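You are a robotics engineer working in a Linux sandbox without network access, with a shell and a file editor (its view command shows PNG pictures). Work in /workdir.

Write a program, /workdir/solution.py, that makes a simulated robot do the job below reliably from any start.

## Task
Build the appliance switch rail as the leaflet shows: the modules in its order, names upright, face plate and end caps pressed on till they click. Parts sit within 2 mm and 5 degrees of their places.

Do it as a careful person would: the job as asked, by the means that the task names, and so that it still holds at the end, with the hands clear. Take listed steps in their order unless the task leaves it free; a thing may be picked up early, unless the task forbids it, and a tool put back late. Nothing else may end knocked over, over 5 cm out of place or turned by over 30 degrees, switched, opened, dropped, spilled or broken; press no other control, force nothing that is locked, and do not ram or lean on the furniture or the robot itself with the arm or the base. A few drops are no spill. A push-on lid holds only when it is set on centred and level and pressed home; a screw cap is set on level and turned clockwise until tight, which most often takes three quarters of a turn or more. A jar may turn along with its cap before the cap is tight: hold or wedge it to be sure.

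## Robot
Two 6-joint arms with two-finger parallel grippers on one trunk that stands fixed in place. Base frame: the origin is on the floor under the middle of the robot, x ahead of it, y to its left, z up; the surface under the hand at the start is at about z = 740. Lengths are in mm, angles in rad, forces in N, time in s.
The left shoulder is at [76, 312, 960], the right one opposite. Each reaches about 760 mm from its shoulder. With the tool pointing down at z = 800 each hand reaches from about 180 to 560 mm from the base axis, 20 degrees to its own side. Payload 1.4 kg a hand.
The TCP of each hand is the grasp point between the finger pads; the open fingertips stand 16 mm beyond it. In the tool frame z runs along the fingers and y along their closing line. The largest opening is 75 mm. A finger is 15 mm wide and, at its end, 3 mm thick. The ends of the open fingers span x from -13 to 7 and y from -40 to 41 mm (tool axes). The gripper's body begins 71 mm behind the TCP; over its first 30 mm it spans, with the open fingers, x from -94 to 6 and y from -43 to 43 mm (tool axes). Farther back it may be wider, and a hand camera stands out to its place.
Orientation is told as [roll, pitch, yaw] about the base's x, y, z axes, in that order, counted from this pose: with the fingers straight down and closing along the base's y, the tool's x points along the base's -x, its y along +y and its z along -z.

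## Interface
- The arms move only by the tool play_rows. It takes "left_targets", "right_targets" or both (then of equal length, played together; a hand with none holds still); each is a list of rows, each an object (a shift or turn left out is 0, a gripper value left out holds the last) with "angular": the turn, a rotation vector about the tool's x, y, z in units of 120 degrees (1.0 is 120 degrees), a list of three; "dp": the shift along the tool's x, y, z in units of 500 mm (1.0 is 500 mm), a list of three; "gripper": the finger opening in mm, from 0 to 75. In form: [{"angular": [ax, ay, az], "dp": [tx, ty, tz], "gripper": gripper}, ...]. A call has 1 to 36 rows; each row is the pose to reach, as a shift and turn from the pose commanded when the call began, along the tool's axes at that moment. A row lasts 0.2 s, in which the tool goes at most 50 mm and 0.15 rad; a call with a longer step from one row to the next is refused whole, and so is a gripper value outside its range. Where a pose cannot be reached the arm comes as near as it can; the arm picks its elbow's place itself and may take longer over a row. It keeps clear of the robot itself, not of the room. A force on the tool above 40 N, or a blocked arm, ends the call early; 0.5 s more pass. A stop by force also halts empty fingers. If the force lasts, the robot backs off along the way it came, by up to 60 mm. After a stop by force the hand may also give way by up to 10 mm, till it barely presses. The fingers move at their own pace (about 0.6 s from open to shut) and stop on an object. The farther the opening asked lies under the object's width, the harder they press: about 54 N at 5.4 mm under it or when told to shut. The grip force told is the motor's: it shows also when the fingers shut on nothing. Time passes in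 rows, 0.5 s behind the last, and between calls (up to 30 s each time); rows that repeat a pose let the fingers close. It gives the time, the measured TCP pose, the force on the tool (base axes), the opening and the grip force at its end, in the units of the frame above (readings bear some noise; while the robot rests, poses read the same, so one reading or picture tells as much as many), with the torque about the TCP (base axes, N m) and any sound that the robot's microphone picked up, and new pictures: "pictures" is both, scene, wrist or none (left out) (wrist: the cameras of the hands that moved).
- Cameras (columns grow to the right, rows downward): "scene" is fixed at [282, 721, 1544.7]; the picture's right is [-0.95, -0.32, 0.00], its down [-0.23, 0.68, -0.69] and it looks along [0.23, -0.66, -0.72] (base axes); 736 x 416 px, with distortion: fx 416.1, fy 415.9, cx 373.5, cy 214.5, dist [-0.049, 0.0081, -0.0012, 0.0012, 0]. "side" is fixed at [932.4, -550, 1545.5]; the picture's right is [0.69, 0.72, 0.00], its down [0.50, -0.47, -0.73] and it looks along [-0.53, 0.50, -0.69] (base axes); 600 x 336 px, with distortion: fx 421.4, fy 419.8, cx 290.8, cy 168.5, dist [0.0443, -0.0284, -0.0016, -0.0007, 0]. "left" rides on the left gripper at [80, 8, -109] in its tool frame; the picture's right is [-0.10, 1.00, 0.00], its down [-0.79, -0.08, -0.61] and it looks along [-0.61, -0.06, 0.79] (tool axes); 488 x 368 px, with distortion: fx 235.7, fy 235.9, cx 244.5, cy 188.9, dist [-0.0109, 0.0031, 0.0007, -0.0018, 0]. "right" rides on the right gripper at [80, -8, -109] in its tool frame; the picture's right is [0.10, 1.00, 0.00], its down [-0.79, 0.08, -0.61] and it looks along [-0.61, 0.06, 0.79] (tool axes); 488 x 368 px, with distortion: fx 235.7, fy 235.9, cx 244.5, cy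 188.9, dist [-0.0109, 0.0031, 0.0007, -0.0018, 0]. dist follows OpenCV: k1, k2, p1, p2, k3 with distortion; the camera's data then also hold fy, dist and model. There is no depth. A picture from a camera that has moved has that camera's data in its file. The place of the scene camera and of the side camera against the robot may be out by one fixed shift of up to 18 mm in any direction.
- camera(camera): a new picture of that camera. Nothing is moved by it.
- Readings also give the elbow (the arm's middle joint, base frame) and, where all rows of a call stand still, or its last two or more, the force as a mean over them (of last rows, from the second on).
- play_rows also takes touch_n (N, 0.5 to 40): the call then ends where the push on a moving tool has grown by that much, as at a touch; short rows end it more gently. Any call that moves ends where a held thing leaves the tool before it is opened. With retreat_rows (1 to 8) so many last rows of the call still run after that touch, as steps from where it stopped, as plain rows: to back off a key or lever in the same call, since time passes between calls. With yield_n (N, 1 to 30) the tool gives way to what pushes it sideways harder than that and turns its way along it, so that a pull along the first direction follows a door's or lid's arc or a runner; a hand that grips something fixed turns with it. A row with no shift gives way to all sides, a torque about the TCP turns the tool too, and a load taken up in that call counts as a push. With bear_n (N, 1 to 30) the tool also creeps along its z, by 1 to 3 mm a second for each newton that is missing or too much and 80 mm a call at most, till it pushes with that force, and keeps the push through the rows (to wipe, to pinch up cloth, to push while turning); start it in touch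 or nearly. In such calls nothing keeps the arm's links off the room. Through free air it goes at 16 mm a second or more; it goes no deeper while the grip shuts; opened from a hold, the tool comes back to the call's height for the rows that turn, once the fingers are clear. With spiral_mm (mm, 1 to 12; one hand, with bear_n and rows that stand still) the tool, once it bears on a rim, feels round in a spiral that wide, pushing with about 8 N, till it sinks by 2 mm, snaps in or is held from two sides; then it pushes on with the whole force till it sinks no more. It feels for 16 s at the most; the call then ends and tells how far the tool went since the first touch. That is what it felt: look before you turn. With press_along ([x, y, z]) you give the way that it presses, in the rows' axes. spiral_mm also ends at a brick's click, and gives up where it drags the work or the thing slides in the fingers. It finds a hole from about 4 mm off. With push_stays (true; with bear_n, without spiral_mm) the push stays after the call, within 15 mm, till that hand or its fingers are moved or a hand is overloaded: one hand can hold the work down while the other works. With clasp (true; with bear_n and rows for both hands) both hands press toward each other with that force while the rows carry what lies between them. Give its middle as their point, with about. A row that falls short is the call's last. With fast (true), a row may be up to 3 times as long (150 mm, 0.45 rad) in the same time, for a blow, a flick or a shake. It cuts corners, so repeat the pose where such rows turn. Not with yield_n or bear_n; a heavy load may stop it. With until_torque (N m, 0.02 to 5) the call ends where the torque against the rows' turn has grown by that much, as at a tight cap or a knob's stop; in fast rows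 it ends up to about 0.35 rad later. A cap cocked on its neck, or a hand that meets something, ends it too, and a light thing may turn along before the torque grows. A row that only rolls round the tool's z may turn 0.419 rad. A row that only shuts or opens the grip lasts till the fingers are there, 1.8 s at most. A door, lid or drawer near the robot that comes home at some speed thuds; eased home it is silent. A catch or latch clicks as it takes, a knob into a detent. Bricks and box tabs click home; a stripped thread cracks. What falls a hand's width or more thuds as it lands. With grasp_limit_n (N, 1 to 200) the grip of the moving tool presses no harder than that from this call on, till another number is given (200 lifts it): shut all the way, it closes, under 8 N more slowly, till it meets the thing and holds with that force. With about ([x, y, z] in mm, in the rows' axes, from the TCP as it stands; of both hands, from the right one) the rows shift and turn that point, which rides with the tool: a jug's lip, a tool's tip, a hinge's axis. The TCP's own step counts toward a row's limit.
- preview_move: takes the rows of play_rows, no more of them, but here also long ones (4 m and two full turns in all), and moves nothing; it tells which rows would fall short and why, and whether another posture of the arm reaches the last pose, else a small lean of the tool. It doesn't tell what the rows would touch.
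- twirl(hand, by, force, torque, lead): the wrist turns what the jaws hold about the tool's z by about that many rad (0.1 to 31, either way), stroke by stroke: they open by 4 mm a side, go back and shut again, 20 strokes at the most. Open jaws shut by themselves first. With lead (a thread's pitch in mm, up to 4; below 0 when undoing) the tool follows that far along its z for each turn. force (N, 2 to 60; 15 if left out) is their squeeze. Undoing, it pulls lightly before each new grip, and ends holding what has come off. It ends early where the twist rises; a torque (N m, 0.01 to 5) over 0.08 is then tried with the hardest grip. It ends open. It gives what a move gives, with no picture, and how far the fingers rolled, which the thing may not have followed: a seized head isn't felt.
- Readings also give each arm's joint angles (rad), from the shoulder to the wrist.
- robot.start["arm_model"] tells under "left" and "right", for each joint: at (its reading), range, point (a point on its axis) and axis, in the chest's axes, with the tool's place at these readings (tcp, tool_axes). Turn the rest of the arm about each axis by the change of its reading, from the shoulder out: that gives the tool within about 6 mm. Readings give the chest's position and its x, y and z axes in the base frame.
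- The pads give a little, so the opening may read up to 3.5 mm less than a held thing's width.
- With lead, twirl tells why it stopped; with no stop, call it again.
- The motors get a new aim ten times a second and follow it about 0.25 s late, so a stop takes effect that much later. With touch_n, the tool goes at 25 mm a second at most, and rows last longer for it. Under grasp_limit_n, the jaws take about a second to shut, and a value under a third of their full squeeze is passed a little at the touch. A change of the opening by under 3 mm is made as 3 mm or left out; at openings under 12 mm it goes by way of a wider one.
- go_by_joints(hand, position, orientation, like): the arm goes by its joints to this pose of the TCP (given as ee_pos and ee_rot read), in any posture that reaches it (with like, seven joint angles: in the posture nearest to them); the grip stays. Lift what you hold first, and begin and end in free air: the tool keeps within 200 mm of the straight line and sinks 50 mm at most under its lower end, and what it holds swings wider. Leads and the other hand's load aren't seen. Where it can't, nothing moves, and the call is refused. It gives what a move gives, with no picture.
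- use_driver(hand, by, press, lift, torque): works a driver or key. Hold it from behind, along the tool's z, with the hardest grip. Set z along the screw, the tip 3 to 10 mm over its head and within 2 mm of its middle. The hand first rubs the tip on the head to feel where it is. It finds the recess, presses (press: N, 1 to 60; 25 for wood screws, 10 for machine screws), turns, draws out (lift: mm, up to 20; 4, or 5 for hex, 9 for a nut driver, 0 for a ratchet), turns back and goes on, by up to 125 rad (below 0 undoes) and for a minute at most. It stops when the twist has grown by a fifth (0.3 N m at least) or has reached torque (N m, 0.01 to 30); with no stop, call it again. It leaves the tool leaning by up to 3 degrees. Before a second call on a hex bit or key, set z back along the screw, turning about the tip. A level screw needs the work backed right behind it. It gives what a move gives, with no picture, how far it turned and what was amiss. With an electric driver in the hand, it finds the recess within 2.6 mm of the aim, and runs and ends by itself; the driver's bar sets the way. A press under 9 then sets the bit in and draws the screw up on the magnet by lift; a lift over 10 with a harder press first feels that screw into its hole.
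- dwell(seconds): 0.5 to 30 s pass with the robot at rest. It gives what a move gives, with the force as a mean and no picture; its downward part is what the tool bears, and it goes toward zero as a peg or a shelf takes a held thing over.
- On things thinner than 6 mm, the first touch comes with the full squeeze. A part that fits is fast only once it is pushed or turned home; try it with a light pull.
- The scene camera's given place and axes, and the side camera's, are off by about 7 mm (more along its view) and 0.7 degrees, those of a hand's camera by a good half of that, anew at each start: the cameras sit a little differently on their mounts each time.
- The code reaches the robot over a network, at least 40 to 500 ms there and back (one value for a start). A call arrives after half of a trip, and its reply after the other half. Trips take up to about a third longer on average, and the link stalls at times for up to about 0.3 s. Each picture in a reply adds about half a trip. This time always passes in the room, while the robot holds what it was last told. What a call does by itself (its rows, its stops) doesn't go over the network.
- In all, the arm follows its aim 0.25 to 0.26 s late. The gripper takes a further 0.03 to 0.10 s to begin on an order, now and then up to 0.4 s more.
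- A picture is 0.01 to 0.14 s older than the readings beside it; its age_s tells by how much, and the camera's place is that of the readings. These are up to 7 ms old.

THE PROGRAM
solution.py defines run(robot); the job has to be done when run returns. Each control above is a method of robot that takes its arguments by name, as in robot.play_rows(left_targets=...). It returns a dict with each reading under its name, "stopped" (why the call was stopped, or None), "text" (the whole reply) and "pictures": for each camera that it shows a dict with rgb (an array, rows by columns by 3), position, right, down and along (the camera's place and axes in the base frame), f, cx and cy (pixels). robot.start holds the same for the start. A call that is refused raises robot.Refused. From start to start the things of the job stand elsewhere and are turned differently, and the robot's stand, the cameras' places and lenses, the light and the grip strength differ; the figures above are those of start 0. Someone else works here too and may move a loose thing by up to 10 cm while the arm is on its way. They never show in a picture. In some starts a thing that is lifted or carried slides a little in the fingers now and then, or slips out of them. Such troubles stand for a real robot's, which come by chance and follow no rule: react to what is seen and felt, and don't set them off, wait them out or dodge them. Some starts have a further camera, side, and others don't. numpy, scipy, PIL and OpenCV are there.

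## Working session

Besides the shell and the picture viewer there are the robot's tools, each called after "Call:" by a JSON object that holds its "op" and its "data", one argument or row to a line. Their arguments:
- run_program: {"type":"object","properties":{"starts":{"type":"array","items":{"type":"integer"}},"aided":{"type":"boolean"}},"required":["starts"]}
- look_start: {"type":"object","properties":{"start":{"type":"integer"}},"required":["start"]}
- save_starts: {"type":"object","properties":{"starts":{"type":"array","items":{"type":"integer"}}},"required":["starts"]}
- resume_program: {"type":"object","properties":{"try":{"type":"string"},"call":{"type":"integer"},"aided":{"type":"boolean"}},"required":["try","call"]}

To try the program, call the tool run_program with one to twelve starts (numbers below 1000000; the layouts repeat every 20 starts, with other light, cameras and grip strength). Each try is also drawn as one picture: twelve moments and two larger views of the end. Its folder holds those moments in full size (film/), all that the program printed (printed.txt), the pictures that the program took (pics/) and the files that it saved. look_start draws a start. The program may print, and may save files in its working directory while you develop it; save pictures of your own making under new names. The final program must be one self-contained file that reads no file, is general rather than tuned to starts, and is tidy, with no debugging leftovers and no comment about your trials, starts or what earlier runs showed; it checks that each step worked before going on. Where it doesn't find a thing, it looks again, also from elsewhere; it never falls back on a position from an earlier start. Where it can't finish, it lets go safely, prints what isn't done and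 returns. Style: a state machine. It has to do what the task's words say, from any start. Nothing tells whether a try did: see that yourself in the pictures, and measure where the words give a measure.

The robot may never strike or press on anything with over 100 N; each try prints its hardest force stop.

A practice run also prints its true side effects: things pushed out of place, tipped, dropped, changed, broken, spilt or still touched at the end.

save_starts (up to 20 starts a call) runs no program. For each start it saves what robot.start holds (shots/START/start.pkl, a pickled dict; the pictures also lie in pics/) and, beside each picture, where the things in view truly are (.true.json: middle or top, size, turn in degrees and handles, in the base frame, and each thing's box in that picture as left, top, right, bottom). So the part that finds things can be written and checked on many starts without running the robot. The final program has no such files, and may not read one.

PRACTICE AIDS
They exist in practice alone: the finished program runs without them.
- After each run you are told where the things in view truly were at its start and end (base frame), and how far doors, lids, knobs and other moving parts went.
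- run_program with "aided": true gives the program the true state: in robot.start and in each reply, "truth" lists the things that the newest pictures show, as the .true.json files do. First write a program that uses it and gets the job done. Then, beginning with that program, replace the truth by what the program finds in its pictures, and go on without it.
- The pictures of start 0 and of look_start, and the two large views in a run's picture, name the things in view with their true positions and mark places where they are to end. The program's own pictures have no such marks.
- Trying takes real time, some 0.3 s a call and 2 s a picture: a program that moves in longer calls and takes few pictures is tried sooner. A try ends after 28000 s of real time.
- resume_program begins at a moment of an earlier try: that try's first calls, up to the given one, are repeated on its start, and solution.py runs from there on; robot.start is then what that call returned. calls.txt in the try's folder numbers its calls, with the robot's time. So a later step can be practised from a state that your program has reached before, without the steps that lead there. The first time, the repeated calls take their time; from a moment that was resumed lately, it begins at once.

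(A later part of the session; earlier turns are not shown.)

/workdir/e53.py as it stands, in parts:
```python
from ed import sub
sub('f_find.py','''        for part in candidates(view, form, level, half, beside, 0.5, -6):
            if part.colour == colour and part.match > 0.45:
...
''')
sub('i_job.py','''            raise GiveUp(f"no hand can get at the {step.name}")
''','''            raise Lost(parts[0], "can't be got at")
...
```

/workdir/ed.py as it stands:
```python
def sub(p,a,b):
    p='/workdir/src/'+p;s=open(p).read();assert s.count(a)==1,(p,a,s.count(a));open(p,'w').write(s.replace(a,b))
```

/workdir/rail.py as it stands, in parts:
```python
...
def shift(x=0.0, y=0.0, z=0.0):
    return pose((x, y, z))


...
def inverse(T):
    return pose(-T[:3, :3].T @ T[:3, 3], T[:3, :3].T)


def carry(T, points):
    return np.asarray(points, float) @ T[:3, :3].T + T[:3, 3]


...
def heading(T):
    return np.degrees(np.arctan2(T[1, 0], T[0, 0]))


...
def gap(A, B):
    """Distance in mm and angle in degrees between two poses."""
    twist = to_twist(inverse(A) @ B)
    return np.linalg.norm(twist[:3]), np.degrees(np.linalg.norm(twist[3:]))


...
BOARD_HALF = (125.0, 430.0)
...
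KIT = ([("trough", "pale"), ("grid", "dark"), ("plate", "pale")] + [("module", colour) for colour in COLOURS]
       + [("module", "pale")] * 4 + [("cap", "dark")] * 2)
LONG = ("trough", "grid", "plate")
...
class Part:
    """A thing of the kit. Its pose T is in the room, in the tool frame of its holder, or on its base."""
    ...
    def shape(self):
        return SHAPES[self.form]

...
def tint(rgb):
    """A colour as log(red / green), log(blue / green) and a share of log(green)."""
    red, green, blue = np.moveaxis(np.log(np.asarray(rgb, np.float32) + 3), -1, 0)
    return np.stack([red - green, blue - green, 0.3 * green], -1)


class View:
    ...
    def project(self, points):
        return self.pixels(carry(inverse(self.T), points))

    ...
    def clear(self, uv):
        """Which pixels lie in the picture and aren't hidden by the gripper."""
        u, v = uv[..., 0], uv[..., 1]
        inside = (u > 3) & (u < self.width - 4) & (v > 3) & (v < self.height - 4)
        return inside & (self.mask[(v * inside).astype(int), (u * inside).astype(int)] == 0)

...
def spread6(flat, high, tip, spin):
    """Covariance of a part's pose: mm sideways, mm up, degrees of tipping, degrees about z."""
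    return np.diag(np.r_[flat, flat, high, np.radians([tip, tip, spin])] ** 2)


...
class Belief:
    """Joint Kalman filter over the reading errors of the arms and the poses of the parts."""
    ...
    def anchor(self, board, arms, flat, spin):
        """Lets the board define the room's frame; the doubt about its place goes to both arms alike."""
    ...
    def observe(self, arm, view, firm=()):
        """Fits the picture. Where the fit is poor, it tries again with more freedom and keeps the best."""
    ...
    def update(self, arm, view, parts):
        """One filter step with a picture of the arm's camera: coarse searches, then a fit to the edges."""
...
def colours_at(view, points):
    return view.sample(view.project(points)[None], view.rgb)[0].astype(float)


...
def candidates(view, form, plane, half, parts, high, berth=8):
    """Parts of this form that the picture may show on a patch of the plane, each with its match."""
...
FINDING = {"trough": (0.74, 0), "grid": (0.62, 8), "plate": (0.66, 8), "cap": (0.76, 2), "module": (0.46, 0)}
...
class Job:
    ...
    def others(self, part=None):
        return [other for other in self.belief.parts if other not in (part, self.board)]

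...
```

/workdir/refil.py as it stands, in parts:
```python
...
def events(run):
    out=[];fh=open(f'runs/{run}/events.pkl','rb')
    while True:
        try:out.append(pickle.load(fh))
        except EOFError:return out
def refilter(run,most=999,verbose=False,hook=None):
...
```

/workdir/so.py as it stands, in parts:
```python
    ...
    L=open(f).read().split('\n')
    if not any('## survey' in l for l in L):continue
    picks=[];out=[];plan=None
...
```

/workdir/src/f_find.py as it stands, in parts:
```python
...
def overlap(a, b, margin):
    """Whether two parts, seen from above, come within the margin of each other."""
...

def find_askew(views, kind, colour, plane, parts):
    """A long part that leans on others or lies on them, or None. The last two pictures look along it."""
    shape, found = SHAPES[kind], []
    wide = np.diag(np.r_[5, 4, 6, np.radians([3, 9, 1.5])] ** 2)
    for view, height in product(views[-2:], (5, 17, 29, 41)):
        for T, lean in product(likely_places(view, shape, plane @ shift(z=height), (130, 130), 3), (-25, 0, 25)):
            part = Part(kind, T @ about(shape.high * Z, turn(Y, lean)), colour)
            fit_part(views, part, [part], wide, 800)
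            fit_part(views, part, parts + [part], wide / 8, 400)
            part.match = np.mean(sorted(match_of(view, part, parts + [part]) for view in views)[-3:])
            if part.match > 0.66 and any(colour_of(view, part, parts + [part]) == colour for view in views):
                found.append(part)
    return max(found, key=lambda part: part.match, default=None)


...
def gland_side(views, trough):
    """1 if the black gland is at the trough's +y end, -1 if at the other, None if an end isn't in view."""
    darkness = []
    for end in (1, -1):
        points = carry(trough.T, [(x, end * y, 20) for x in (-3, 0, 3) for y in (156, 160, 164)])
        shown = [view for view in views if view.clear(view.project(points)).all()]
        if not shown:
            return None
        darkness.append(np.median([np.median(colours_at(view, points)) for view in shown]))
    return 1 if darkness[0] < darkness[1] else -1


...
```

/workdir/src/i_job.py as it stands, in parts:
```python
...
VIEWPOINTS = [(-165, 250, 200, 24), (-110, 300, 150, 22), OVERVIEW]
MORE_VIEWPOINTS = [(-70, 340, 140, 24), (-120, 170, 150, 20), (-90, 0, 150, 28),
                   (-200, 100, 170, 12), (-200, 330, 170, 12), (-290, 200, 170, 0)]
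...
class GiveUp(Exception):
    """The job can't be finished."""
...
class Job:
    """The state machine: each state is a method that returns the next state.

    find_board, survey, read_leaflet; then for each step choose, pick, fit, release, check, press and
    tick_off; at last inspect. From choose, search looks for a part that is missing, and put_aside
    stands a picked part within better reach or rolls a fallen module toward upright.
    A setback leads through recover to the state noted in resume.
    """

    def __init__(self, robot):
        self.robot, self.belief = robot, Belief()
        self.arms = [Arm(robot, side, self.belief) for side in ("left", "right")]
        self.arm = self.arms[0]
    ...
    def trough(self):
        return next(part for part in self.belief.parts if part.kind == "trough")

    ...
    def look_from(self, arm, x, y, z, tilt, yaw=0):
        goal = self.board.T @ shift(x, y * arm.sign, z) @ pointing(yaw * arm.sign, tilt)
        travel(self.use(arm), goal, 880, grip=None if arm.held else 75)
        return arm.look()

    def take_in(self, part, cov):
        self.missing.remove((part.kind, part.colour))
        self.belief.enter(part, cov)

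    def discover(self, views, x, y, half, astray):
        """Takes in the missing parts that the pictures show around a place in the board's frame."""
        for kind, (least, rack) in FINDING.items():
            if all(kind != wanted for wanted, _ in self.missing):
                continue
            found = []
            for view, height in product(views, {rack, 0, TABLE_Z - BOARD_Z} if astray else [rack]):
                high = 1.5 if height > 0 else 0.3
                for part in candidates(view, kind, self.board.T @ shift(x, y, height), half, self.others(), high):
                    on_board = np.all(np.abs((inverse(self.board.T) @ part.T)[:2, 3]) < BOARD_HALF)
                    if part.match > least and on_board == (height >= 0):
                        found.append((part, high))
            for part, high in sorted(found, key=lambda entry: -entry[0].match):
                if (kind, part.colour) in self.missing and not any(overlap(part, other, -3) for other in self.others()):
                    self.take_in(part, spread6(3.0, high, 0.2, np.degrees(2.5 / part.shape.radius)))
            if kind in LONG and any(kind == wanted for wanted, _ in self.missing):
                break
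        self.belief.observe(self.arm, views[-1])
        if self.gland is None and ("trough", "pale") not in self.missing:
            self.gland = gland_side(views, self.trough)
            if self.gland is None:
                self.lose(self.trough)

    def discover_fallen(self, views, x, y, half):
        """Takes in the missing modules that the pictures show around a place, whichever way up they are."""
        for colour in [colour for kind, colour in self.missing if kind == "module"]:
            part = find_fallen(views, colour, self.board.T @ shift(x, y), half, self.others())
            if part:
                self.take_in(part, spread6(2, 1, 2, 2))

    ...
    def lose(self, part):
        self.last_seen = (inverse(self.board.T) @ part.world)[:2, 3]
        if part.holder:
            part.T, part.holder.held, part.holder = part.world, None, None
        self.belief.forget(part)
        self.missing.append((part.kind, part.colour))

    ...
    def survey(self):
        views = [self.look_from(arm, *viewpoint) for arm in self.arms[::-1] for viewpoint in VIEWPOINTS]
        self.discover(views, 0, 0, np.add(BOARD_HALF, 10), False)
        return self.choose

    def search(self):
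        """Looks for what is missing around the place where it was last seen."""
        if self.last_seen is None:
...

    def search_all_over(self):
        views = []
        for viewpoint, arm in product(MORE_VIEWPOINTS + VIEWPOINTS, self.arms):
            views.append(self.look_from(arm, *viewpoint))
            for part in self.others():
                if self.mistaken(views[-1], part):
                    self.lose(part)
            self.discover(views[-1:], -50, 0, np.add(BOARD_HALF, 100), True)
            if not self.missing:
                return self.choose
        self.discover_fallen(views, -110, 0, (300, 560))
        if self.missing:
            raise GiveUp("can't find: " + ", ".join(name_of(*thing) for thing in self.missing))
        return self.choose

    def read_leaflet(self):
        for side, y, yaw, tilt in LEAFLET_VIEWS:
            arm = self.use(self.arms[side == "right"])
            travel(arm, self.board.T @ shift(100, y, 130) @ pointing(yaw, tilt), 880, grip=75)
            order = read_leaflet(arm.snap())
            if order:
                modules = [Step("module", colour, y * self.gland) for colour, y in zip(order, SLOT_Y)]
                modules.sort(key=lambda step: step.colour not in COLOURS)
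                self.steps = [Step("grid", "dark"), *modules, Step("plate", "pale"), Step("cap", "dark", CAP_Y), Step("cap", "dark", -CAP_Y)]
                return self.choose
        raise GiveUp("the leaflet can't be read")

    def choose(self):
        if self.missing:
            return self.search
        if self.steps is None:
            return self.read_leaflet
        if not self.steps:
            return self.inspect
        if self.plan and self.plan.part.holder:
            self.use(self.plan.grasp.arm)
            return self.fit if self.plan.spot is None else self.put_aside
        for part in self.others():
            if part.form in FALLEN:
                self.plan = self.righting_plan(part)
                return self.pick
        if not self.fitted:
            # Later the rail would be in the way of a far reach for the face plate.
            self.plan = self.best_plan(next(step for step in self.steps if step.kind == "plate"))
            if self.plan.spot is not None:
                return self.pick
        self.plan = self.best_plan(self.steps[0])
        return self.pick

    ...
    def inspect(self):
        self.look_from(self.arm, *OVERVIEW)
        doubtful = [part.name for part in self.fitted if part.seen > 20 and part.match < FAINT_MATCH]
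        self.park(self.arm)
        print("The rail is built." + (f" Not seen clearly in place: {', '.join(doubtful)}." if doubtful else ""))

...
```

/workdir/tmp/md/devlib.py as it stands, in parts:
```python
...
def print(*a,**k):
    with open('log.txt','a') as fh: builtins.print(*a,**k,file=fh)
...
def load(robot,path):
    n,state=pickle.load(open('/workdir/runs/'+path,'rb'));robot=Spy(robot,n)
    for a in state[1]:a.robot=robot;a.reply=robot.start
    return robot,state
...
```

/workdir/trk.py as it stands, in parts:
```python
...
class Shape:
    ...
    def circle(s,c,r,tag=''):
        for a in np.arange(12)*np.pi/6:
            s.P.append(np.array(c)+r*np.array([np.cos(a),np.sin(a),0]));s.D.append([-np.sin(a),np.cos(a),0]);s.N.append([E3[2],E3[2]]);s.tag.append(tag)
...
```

View /workdir/tmp/m.jpg

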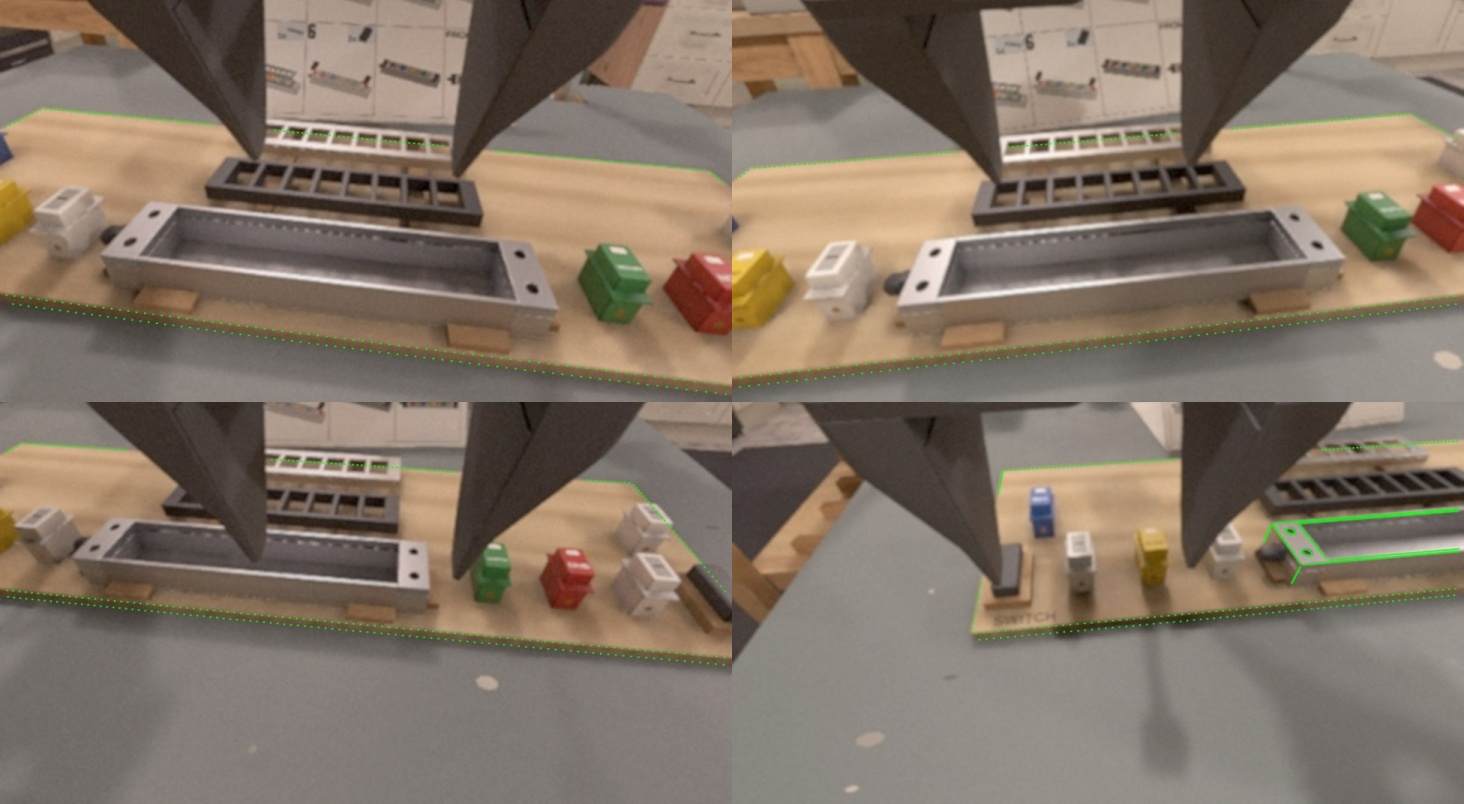

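```bash
cd /workdir; cat refil.py | head -60; ls runs/*/replies.pkl | sed 's/runs.//; s/.replies.pkl//' | awk -F_ '{c[$1]++} END{for(k in c) printf "%s:%d ",k,c[k]}' | tr ' ' '\n' | sort | tr '\n' ' '; echo; ls runs/049_start4041; head -12 runs/049_start4041/calls.txt | cut -c1-200; ls runs/049_start4041/pics | head -16 | tr '\n' ' '; cat runs/049_start4041/pics/001_right.json; df -h /workdir | tail -1
```

```text
"""re-runs the filter of rail.py on recorded events. usage: refil.py run [max looks] [-v]"""
import sys,pickle,os,time,numpy as np,cv2
import importlib.util
code=os.environ.get('CODE','rail.py')
spec=importlib.util.spec_from_file_location('rail',code);rail=importlib.util.module_from_spec(spec);sys.modules['rail']=rail;spec.loader.exec_module(rail)
from rail import *
np.set_printoptions(precision=1,suppress=True,linewidth=200)
def tw(T):
    t=to_twist(T);return np.r_[t[:3],np.degrees(t[3:])]
def events(run):
    out=[];fh=open(f'runs/{run}/events.pkl','rb')
    while True:
        try:out.append(pickle.load(fh))
        except EOFError:return out
def refilter(run,most=999,verbose=False,hook=None):
    class R:start=pickle.load(open(f'runs/{run}/start.pkl','rb'))
    job=Job(R);B=job.belief;arms={a.side:a for a in job.arms};P={};out=[]
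    rail.home_in=rail.back_off=lambda *a,**k:None
    Arm.grip=lambda *a,**k:None;look=Arm.look
    def setarm(st):
        a=arms[st[0]];a.q,a.slack,a.load,a.opening=st[1:];a.locate();job.arm=a;return a
    E=events(run);fresh=False
    if int(run[:3])<=23:
        L=[k for k,e in enumerate(E) if e[0]=='look'];k=L[5]+1
        while E[k][0]=='enter' and E[k][1]=='discover':k+=1
        E.insert(k,E[L[4]])
    for k,e in enumerate(E):
        if e[0]=='enter':
            _,who,uid,kind,colour,T,cov,st,grasp,fy=e
            if who=='anchor':job.board=P[uid]=Part('board',T);B.anchor(job.board,job.arms,14,1.2)
            elif who in('discover','pick'):
                if uid in P:P[uid].T=T
                else:P[uid]=Part(kind,T,colour)
                B.enter(P[uid],cov);fresh=who=='discover'
            elif who=='forget':
                p=P[uid]
                if p.holder:p.T,p.holder.held,p.holder=p.world,None,None
                B.forget(p)
            elif who=='take':
                a=setarm(st);g=type('G',(),dict(T=grasp[0],tip=grasp[1],width=a.opening+1,opening=0));take(a,P[uid],g)
            elif who=='let_go':
                a=setarm(st);p=P[uid];Arm.look=lambda *a,**k:None
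                if fy is None:let_go(a,0,T)
                else:
                    job.steps=[Step(kind,colour,fy)];job.plan=Plan(0,p,type('G',(),dict(opening=0)));job.release();B.attach(p,job.trough,job.steps[0].place)
                Arm.look=look
        elif e[0]=='loosen':
            _,who,uid,cov=e
            if who=='bring':B.loosen(P[uid],in_grip(P[uid],0.1,0.8,0.2,1.2))
            if who=='recover':B.loosen(P[uid],in_grip(P[uid],0.3,2.0,0.5,4.0))
        else:
            if fresh and int(run[:3])>23:B.observe(a,v)
            fresh=False
            _,n,st,pic,touching,step=e;a=setarm(st)
            def snap():
                v=View(dict(pic,rgb=cv2.imdecode(pic['rgb'],1),right=X,down=Y,along=Z,position=0*X))
                v.hide_gripper(finger_outlines(a.side,a.opening),a.mount);v.T=a.camera;return v
            a.snap=snap;before=a.tool.copy();t=time.process_time();v=a.look(touching=touching);t=time.process_time()-t
            parts=[p for p in B.parts if p.holder in(None,a)];st_=[p for p in parts if not p.holder and p.seen]
            score=np.average([p.match for p in st_],weights=[np.sqrt(p.seen) for p in st_]) if st_ else 1
011:1 012:1 013:1 014:1 015:1 016:12 018:6 019:6 021:1 022:1 023:12 024:12 025:12 026:2 027:1 028:1 029:1 030:12 031:1 032:12 035:1 036:8 041:8 042:8 043:6 044:6 045:1 046:1 047:1 050:8 051:4 052:4 053:8 
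calls.txt
film
film.png
pics
printed.txt
solution.py
1 3.5 s play_rows
2 4.5 s go_by_joints
3 7.5 s play_rows
4 7.8 s camera
5 10.8 s play_rows
6 11.1 s camera
7 14.8 s play_rows
8 15.0 s camera
9 19.2 s play_rows
10 20.2 s go_by_joints
11 22.4 s play_rows
12 22.7 s camera
000_left.json 000_left.png 000_right.json 000_right.png 000_scene.json 000_scene.png 000_side.json 000_side.png 005_right.json 005_right.png 007_right.json 007_right.png 010_right.json 010_right.png 015_left.json 015_left.png /dev/vda        252G   18G   64G  22% /cat: runs/049_start4041/pics/001_right.json: No such file or directory
```

```bash
cd /workdir; rm -f tmp/leaf.pkl tmp/rep_0*.pkl tmp/sv_0*.pkl tmp/views*.pkl; mkdir -p tmp/sv8; cat > sv8.py <<'E'
"""caches the survey views of dev runs"""
import glob,copy
from refil import *
runs={}
for f in sorted(glob.glob('runs/*/events.pkl')):
    r=f.split('/')[1]
    if int(r[:3])>=24 and os.path.exists(f'runs/{r}/start.pkl') and open(f'runs/{r}/log.txt').readline().startswith('## survey'):runs[r.split('start')[1]]=r
runs=sorted(runs.values())[int(sys.argv[1])::2]
for run in runs:
    if os.path.exists(f'tmp/sv8/{run}.pkl'):continue
    V=[];st={}
    def hook(n,job,v,parts):
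        w=copy.copy(v);w.maps=None;w.image=None;V.append(w);st['board']=job.board.T
    try:refilter(run,6,False,hook)
    except Exception as e:print(run,repr(e));continue
    pickle.dump((st['board'],V),open(f'tmp/sv8/{run}.pkl','wb'))
E
export OMP_NUM_THREADS=1 OPENBLAS_NUM_THREADS=1; time (python sv8.py 0 & python sv8.py 1; wait); ls tmp/sv8 | wc -l
```

```text
88
real	2m2.294s
user	3m47.075s
sys	0m12.628s
```

```bash
cd /workdir; cat > sv9.py <<'E'
"""scores of true and false candidates in the survey views"""
import glob
from refil import *
TRUE={'trough':[(484,45)],'grid':[(571,45)],'plate':[(656,45)],'cap':[(493,445),(493,-355)],'module':[(493,-225),(493,250),(568,415),(493,380),(493,315),(568,-325),(493,-160),(493,-290)]}
def loadv(f):
    B,V=pickle.load(open(f,'rb'))
    for v in V:v.image=cv2.GaussianBlur(12*np.sqrt(v.rgb.astype(np.float32)+6),(0,0),.6)
    return Part('board',B),V
def one(f,kinds=('trough','grid','plate','cap','module')):
    board,V=loadv(f);others=[];res={}
    for kind in kinds:
        C=[]
        for k,v in enumerate(V):
            for p in candidates(v,kind,board.T@shift(0,0,FINDING[kind][1]),np.add(BOARD_HALF,10),others,1.5 if FINDING[kind][1] else .3):
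                L=inverse(board.T)@p.T;xy=L[:2,3]+(568,45);d=np.linalg.norm(xy-np.array(TRUE[kind]),axis=1)
                ok=d.min()<5 and abs(heading(L))<(3 if kind in LONG else 12)
                C.append(dict(view=k,match=p.match,colour=p.colour,xy=xy,who=int(d.argmin()) if ok else -1,T=p.T))
        res[kind]=C
        for w in range(len(TRUE[kind])):
            g=[c for c in C if c['who']==w]
            if g:others.append(Part(kind,max(g,key=lambda c:c['match'])['T']))
    return res
if __name__=='__main__':
    k=int(sys.argv[1]);out={}
    for f in sorted(glob.glob('tmp/sv8/*.pkl'))[k::2]:out[f[8:-4]]=one(f)
    pickle.dump(out,open(f'tmp/sv9_{sys.argv[2]}_{k}.pkl','wb'))
E
cat > sv10.py <<'E'
from sv9 import *
R={}
for k in(0,1):R.update(pickle.load(open(f'tmp/sv9_{sys.argv[1]}_{k}.pkl','rb')))
COL=['red','pale','blue','pale','yellow','pale','green','pale']
for kind in FINDING:
    tr=[];fa=[]
    for run,res in R.items():
        C=res[kind]
        for w in range(len(TRUE[kind])):
            want=COL[w] if kind=='module' else dict(KIT)[kind]
            tr.append((round(float(max([c['match'] for c in C if c['who']==w and c['colour']==want],default=0)),2),run[9:]))
        near=lambda c:np.linalg.norm(c['xy']-np.array(TRUE[kind]),axis=1).min()<15
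        f=max([c for c in C if c['who']<0 and (kind,c['colour']) in KIT and not (near(c) and kind not in LONG)],key=lambda c:c['match'],default=None)
        if f:fa.append((round(float(f['match']),2),run[9:],f['xy'].round().tolist()))
    print(kind,FINDING[kind][0],'median',np.median([t[0] for t in tr]),'\n  true',sorted(tr)[:8],'\n  false',sorted(fa)[::-1][:6])
E
export OMP_NUM_THREADS=1 OPENBLAS_NUM_THREADS=1; time (timeout 570 python sv9.py 0 a & timeout 570 python sv9.py 1 a; wait); python sv10.py a
```

```text
trough 0.74 median 0.915 
  true [(0.7, '5018'), (0.8, '403'), (0.82, '2001'), (0.82, '618'), (0.83, '5000'), (0.85, '2003'), (0.85, '603'), (0.85, '619')] 
  false [(0.86, '406', [636.0, 58.0]), (0.81, '5006', [636.0, 34.0]), (0.8, '5005', [485.0, 51.0]), (0.8, '2006', [635.0, 59.0]), (0.78, '420', [637.0, 50.0]), (0.77, '403', [485.0, 59.0])]
grid 0.62 median 0.88 
  true [(0.61, '619'), (0.68, '7753'), (0.73, '618'), (0.75, '408'), (0.78, '2006'), (0.79, '415'), (0.79, '422'), (0.79, '5000')] 
  false [(0.85, '612', [571.0, 51.0]), (0.78, '601', [570.0, 51.0]), (0.74, '421', [569.0, 52.0]), (0.71, '412', [571.0, 50.0]), (0.69, '7721', [571.0, 51.0]), (0.69, '5012', [570.0, 52.0])]
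plate 0.66 median 0.84 
  true [(0.69, '2001'), (0.73, '618'), (0.76, '419'), (0.76, '619'), (0.78, '308'), (0.78, '403'), (0.78, '612'), (0.79, '2006')] 
  false [(0.79, '5021', [659.0, 49.0]), (0.75, '5019', [655.0, 70.0]), (0.73, '603', [658.0, 50.0]), (0.72, '5017', [656.0, 72.0]), (0.72, '419', [654.0, 70.0]), (0.72, '406', [658.0, 101.0])]
cap 0.76 median 0.95 
  true [(0.82, '608'), (0.84, '613'), (0.85, '414'), (0.86, '612'), (0.86, '619'), (0.87, '406'), (0.87, '618'), (0.88, '5001')] 
  false [(0.78, '603', [499.0, 246.0]), (0.77, '5021', [501.0, -292.0]), (0.77, '5019', [501.0, 385.0]), (0.76, '5001', [500.0, -292.0]), (0.76, '423', [500.0, -292.0]), (0.76, '418', [502.0, 244.0])]
module 0.46 median 0.8 
  true [(0.0, '5018'), (0.0, '618'), (0.42, '608'), (0.43, '619'), (0.44, '5003'), (0.46, '2002'), (0.46, '611'), (0.48, '2013')] 
  false [(0.58, '607', [474.0, -226.0]), (0.58, '420', [475.0, -225.0]), (0.57, '7742', [476.0, -223.0]), (0.57, '608', [475.0, 316.0]), (0.57, '421', [476.0, -225.0]), (0.56, '2010', [475.0, -225.0])]
real	5m32.133s
user	10m38.625s
sys	0m11.296s
```

```bash
cd /workdir; cat > sv11.py <<'E'
from sv9 import *
R={}
for k in(0,1):R.update(pickle.load(open(f'tmp/sv9_{sys.argv[1]}_{k}.pkl','rb')))
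for kind in LONG:
  for name,w in(('best',(1,0,0)),('top2',(.5,.5,0)),('top3',(.5,.3,.2))):
    M=[]
    for run,res in R.items():
        C=[c for c in res[kind] if c['colour']==dict(KIT)[kind]]
        for c in C:
            by={}
            for d in C:
                if d['view']!=c['view'] and np.linalg.norm(d['xy']-c['xy'])<5:by[d['view']]=max(by.get(d['view'],0),d['match'])
            o=sorted(by.values())[::-1]+[.4,.4];c['s']=np.dot(w,[c['match']]+o[:2])
        t=max([c['s'] for c in C if c['who']==0],default=0)
        f=max([c for c in C if np.linalg.norm(c['xy']-TRUE[kind][0])>9],key=lambda c:c['s'],default=dict(s=0,xy=np.zeros(2)))
        M.append((round(float(t-f['s']),2),round(float(t),2),run[9:],f['xy'].round().tolist()))
    print(kind,name,sorted(M)[:5])
COL=['red','pale','blue','pale','yellow','pale','green','pale']
for run in R:
    if run[9:] in('5018','618','608','619','5003'):
        print(run,[[(round(float(c['match']),2),c['colour']) for c in sorted(R[run]['module'],key=lambda c:-c['match']) if c['who']==w][:2] for w in range(8)])
E
python sv11.py a
```

```text
trough best [(0.03, 0.8, '403', [485.0, 59.0]), (0.08, 0.89, '2006', [635.0, 59.0]), (0.08, 0.94, '406', [636.0, 58.0]), (0.1, 0.7, '5018', [485.0, 22.0]), (0.11, 0.9, '420', [637.0, 50.0])]
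trough top2 [(0.11, 0.8, '403', [485.0, 59.0]), (0.16, 0.77, '618', [483.0, 68.0]), (0.18, 0.69, '5018', [485.0, 22.0]), (0.19, 0.82, '603', [485.0, 33.0]), (0.19, 0.83, '2013', [483.0, 65.0])]
trough top3 [(0.14, 0.78, '603', [485.0, 29.0]), (0.15, 0.8, '403', [485.0, 59.0]), (0.18, 0.68, '5018', [485.0, 22.0]), (0.18, 0.75, '618', [484.0, 70.0]), (0.19, 0.86, '2004', [485.0, 62.0])]
grid best [(0.11, 0.61, '619', [560.0, 44.0]), (0.2, 0.87, '5004', [647.0, 48.0]), (0.22, 0.85, '405', [645.0, 48.0]), (0.22, 0.85, '5002', [645.0, 51.0]), (0.23, 0.78, '2006', [648.0, 46.0])]
grid top2 [(0.16, 0.61, '619', [560.0, 44.0]), (0.24, 0.77, '2006', [649.0, 45.0]), (0.25, 0.65, '7753', [569.0, 23.0]), (0.25, 0.81, '5002', [647.0, 48.0]), (0.26, 0.7, '618', [640.0, 51.0])]
grid top3 [(0.14, 0.59, '619', [560.0, 44.0]), (0.24, 0.68, '618', [640.0, 51.0]), (0.25, 0.65, '7753', [569.0, 23.0]), (0.25, 0.76, '2006', [648.0, 46.0]), (0.26, 0.75, '415', [571.0, 22.0])]
plate best [(0.04, 0.76, '419', [654.0, 70.0]), (0.09, 0.84, '5019', [655.0, 70.0]), (0.11, 0.81, '620', [654.0, 71.0]), (0.13, 0.83, '5020', [654.0, 71.0]), (0.13, 0.85, '2015', [654.0, 70.0])]
plate top2 [(0.12, 0.74, '419', [654.0, 70.0]), (0.17, 0.72, '618', [655.0, 72.0]), (0.17, 0.83, '5019', [654.0, 72.0]), (0.18, 0.77, '2006', [653.0, 71.0]), (0.19, 0.77, '403', [656.0, 22.0])]
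plate top3 [(0.11, 0.73, '419', [654.0, 70.0]), (0.15, 0.81, '5019', [655.0, 70.0]), (0.17, 0.71, '618', [655.0, 73.0]), (0.18, 0.76, '2006', [653.0, 71.0]), (0.19, 0.79, '5021', [656.0, 18.0])]
036_start618 [[(0.79, 'red'), (0.66, 'red')], [(0.66, 'pale'), (0.58, 'pale')], [(0.84, 'blue'), (0.75, 'blue')], [(0.76, 'pale'), (0.63, 'pale')], [(0.69, 'yellow'), (0.68, 'yellow')], [], [(0.79, 'green'), (0.7, 'green')], [(0.62, 'pale'), (0.51, 'pale')]]
053_start5018 [[(0.68, 'red'), (0.65, 'red')], [(0.58, 'wood'), (0.53, 'pale')], [(0.81, 'blue'), (0.42, 'blue')], [(0.72, 'pale'), (0.49, 'pale')], [(0.58, 'yellow'), (0.55, 'yellow')], [], [(0.76, 'green'), (0.74, 'green')], [(0.7, 'pale'), (0.56, 'pale')]]
030_start608 [[(0.66, 'red'), (0.65, 'red')], [(0.75, 'wood'), (0.69, 'pale')], [(0.92, 'blue'), (0.87, 'blue')], [(0.84, 'pale'), (0.74, 'pale')], [(0.76, 'yellow'), (0.72, 'yellow')], [(0.42, 'pale')], [(0.89, 'green'), (0.7, 'green')], [(0.66, 'pale'), (0.54, 'pale')]]
032_start619 [[(0.68, 'red'), (0.62, 'red')], [(0.57, 'pale'), (0.43, 'pale')], [(0.81, 'blue')], [(0.73, 'pale'), (0.56, 'pale')], [(0.65, 'yellow')], [(0.43, 'pale')], [(0.67, 'green'), (0.65, 'green')], [(0.61, 'pale'), (0.55, 'pale')]]
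050_start5003 [[(0.66, 'red'), (0.62, 'red')], [(0.73, 'wood'), (0.72, 'pale')], [(0.95, 'blue'), (0.84, 'blue')], [(0.84, 'pale'), (0.72, 'pale')], [(0.82, 'yellow'), (0.74, 'yellow')], [(0.44, 'pale'), (0.4, 'pale')], [(0.91, 'green'), (0.71, 'green')], [(0.68, 'pale'), (0.58, 'pale')]]
```

```bash
cd /workdir; cat > sv12.py <<'E'
from sv9 import *
R={}
for k in(0,1):R.update(pickle.load(open(f'tmp/sv9_a_{k}.pkl','rb')))
S=[]
for run,res in R.items():
    board,V=loadv(f'tmp/sv8/{run}.pkl');T=max([c for c in res['trough'] if c['who']==0],key=lambda c:c['match'])['T'];row=[]
    for end in(1,-1):
        pts=carry(T,[(x,end*y,20) for x in(-3,0,3) for y in(157,160,163)])
        for v in V:
            eye=carry(inverse(T),v.T[:3,3]);ok=v.clear(v.project(pts)).all() and v.wood_tint is not None
            row.append((end*eye[1],(tint(np.median(colours_at(v,pts),axis=0))-v.wood_tint)[2] if ok else np.nan))
    S.append(row)
S=np.array(S);np.set_printoptions(precision=2)
for k in range(12):
    s=S[:,k,1];s=s[~np.isnan(s)]
    print('gland' if k<6 else 'bare ',k%6,'eye',S[:,k,0].mean().round(),len(s),np.percentile(s,[0,5,50,95,100]) if len(s) else '')
E
python sv12.py
```

```text
gland 0 eye -259.0 0 
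gland 1 eye -309.0 0 
gland 2 eye -28.0 88 [-0.05 -0.04  0.    0.04  0.06]
gland 3 eye 255.0 88 [-0.79 -0.54 -0.47 -0.39 -0.35]
gland 4 eye 309.0 88 [-0.47 -0.42 -0.38 -0.32 -0.29]
gland 5 eye 28.0 88 [-0.43 -0.4  -0.3  -0.18 -0.11]
bare  0 eye 259.0 88 [-0.24 -0.2  -0.15 -0.12 -0.08]
bare  1 eye 309.0 88 [-0.28 -0.26 -0.23 -0.18 -0.16]
bare  2 eye 28.0 88 [-0.13 -0.12 -0.08 -0.05 -0.04]
bare  3 eye -255.0 0 
bare  4 eye -309.0 0 
bare  5 eye -28.0 88 [-0.04 -0.01  0.04  0.09  0.1 ]
```

```bash
cd /workdir; cat > sv12.py <<'E'
from sv9 import *
R={}
for k in(0,1):R.update(pickle.load(open(f'tmp/sv9_a_{k}.pkl','rb')))
SETS={'a':((157,160,163),20),'b':((162,165,168),20),'c':((163,166,169),24),'d':((160,163,166),25)}
S={k:[] for k in SETS};tiles=[]
for i,(run,res) in enumerate(R.items()):
    board,V=loadv(f'tmp/sv8/{run}.pkl');T=max([c for c in res['trough'] if c['who']==0],key=lambda c:c['match'])['T']
    for key,(ys,z) in SETS.items():
        row=[]
        for end,ks in((1,(3,4,5)),(-1,(0,1,2))):
            pts=carry(T,[(x,end*y,z) for x in(-3,0,3) for y in ys]);t=[]
            for k in ks:
                v=V[k];row.append((tint(np.median(colours_at(v,pts),axis=0))-v.wood_tint)[2])
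                if key=='b' and i%22==0:
                    uv=v.project(pts);c=uv.mean(0);im=cv2.resize(cv2.getRectSubPix(v.rgb[...,::-1].copy(),(60,50),tuple(c)),None,fx=4,fy=4,interpolation=cv2.INTER_CUBIC)
                    for u in uv:cv2.circle(im,tuple(((u-c+(30,25))*4).round().astype(int)),1,(0,255,0),-1)
                    tiles.append(im[::-1,::-1])
        S[key].append(row)
np.set_printoptions(precision=2)
for key in S:
    s=np.array(S[key]);d=s[:,3:]-s[:,:3]
    print(key,'gland max',s[:,:3].max(0),'bare min',s[:,3:].min(0),'diff min',d.min(0),'median',np.median(d,0))
cv2.imwrite('tmp/m.jpg',np.vstack([np.hstack(tiles[i:i+6]) for i in range(0,len(tiles),6)]))
E
python sv12.py
```

```text
a gland max [-0.35 -0.29 -0.11] bare min [-0.24 -0.28 -0.13] diff min [0.17 0.09 0.  ] median [0.32 0.15 0.22]
b gland max [-0.32 -0.33 -0.3 ] bare min [-0.23 -0.22 -0.19] diff min [0.18 0.17 0.15] median [0.3  0.27 0.24]
c gland max [-0.27 -0.28 -0.26] bare min [-0.18 -0.24 -0.16] diff min [0.15 0.09 0.12] median [0.23 0.17 0.21]
d gland max [-0.22 -0.27 -0.24] bare min [-0.19 -0.26 -0.13] diff min [0.1  0.05 0.12] median [0.2  0.1  0.21]
```

View /workdir/tmp/m.jpg

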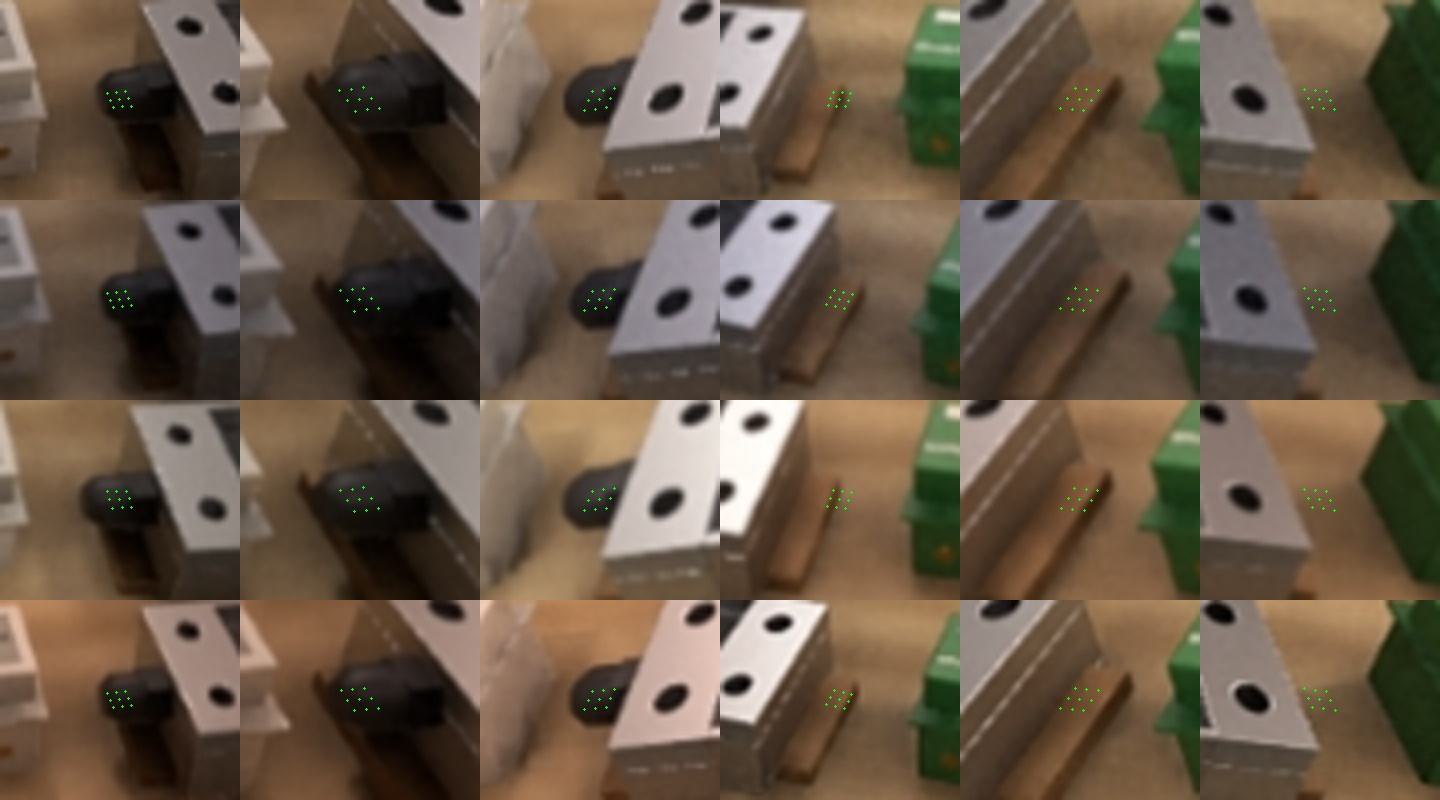

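```bash
cd /workdir; cat > e54.py <<'E'
from ed import sub
sub('f_find.py','''    """1 if the black gland is at the trough's +y end, -1 if at the other, None if an end isn't in view."""
    darkness = []
    for end in (1, -1):
        points = carry(trough.T, [(x, end * y, 20) for x in (-3, 0, 3) for y in (156, 160, 164)])
        shown = [view for view in views if view.clear(view.project(points)).all()]
        if not shown:
            return None
        darkness.append(np.median([np.median(colours_at(view, points)) for view in shown]))
    return 1 if darkness[0] < darkness[1] else -1
''','''    """1 if the black gland is at the trough's +y end, -1 if at the other, None if that isn't clear.

    An end counts only in pictures from its own half, as the trough hides it in the others.
    """
    brightness = []
    for end in (1, -1):
        points = carry(trough.T, [(x, end * y, 20) for x in (-3, 0, 3) for y in (162, 165, 168)])
        shown = [view for view in views if end * (inverse(trough.T) @ view.T)[1, 3] > 0
                 and view.clear(view.project(points)).all() and view.wood_tint is not None]
        if not shown:
            return None
        brightness.append(np.median([(tint(colours_at(view, points)) - view.wood_tint)[:, 2] for view in shown]))
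    contrast = brightness[1] - brightness[0]
    return int(np.sign(contrast)) if abs(contrast) > 0.08 else None
''')
sub('f_find.py','''def find_askew(''','''def backing(part, others):
    """What a candidate's match gains from the best one in other pictures that agrees with it."""
    agreeing = [other.match for other in others if other.colour == part.colour and gap(part.T, other.T)[0] < 5]
    return 0.5 * (max(agreeing, default=0.4) - 0.4)


def find_askew(''')
sub('i_job.py','''                    if part.match > least and on_board == (height >= 0):
                        found.append((part, high))
            for part, high in sorted(found, key=lambda entry: -entry[0].match):
                if (kind, part.colour) in self.missing and not any(overlap(part, other, -3) for other in self.others()):
                    self.take_in(part, spread6(3.0, high, 0.2, np.degrees(2.5 / part.shape.radius)))
''','''                    if on_board == (height >= 0):
                        found.append((part, high, view))
            rated = [(part.match + backing(part, [other for other, _, source in found if source is not view]), part, high)
                     for part, high, view in found]
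            for worth, part, high in sorted(rated, key=lambda entry: -entry[0]):
                if worth > least and (kind, part.colour) in self.missing and not any(overlap(part, other, -3) for other in self.others()):
                    self.take_in(part, spread6(3.0, high, 0.2, np.degrees(2.5 / part.shape.radius)))
''')
sub('i_job.py','''        self.belief.observe(self.arm, views[-1])
        if self.gland is None and ("trough", "pale") not in self.missing:
            self.gland = gland_side(views, self.trough)
            if self.gland is None:
                self.lose(self.trough)
''','''        self.belief.observe(self.arm, views[-1])
''')
sub('i_job.py','''    def read_leaflet(self):
''','''    def find_gland(self):
        """The leaflet's order and the way up of the names count from the trough's gland."""
        for viewpoint in VIEWPOINTS + MORE_VIEWPOINTS:
            arms = sorted(self.arms, key=lambda arm: arm is not self.arm)
            self.gland = gland_side([self.look_from(arm, *viewpoint) for arm in arms], self.trough)
            if self.gland:
                return self.choose
        raise GiveUp("the trough's gland isn't to be seen")

    def read_leaflet(self):
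''')
sub('i_job.py','''        self.discover(views, 0, 0, np.add(BOARD_HALF, 10), False)
        return self.choose
''','''        self.discover(views, 0, 0, np.add(BOARD_HALF, 10), False)
        if ("trough", "pale") not in self.missing:
            self.gland = gland_side(views, self.trough)
        return self.choose
''')
sub('i_job.py','''        if self.steps is None:
            return self.read_leaflet
''','''        if self.gland is None:
            return self.find_gland
        if self.steps is None:
            return self.read_leaflet
''')
sub('i_job.py','''    find_board, survey, read_leaflet; then for each step choose, pick, fit, release, check, press and
    tick_off; at last inspect. From''','''    find_board, survey, find_gland, read_leaflet; then for each step choose, pick, fit, release, check,
    press and tick_off; at last inspect. From''')
sub('i_job.py','''    def search_all_over(self):
        views = []
''','''    def search_all_over(self):
        """Looks from every viewpoint, and goes round again for as long as that brings parts to light."""
        views, wanted = [], len(self.missing)
''')
sub('i_job.py','''        self.discover_fallen(views, -110, 0, (300, 560))
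''','''        if len(self.missing) < wanted:
            return self.search_all_over
        self.discover_fallen(views, -110, 0, (300, 560))
''')
E
python e54.py && ./build.sh; cat > sv13.py <<'E'
"""the real survey step on cached views"""
from sv9 import *
COL=['red','pale','blue','pale','yellow','pale','green','pale']
class R:start=pickle.load(open('shots/0/start.pkl','rb'))
Belief.observe=lambda *a,**k:None
for f in sorted(glob.glob('tmp/sv8/*.pkl'))[int(sys.argv[1])::2]:
    board,V=loadv(f);job=Job(R);job.board=board;job.belief.anchor(board,job.arms,14,1.2);it=iter(V)
    job.look_from=lambda *a:next(it);job.survey();bad=[];worst=0
    for p in job.others():
        L=inverse(board.T)@p.T;d=np.linalg.norm(L[:2,3]+(568,45)-np.array(TRUE[p.kind]),axis=1);worst=max(worst,d.min())
        if d.min()>5.5 or p.kind=='module' and COL[d.argmin()]!=p.colour:bad.append((p.name,(L[:2,3]+(568,45)).round().tolist(),round(float(p.match),2)))
    pairs=[gland_side([V[k],V[k+3]],job.trough) for k in range(3)] if job.gland else None
    if bad or job.missing or job.gland!=1 or pairs!=[1,1,1]:print(f[8:-4],'missing',job.missing,'bad',bad,'gland',job.gland,pairs,flush=True)
E
export OMP_NUM_THREADS=1 OPENBLAS_NUM_THREADS=1; time (timeout 570 python sv13.py 0 & timeout 570 python sv13.py 1; wait)
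```

```text
030_start608 missing [('module', 'pale')] bad [] gland 1 [1, 1, 1]
032_start619 missing [('module', 'pale')] bad [] gland 1 [1, 1, 1]
036_start618 missing [('module', 'pale')] bad [] gland 1 [1, 1, 1]
050_start5003 missing [('module', 'pale')] bad [] gland 1 [1, 1, 1]
053_start5018 missing [('module', 'pale')] bad [] gland 1 [1, 1, 1]
real	4m42.102s
user	9m16.918s
sys	0m2.042s
```

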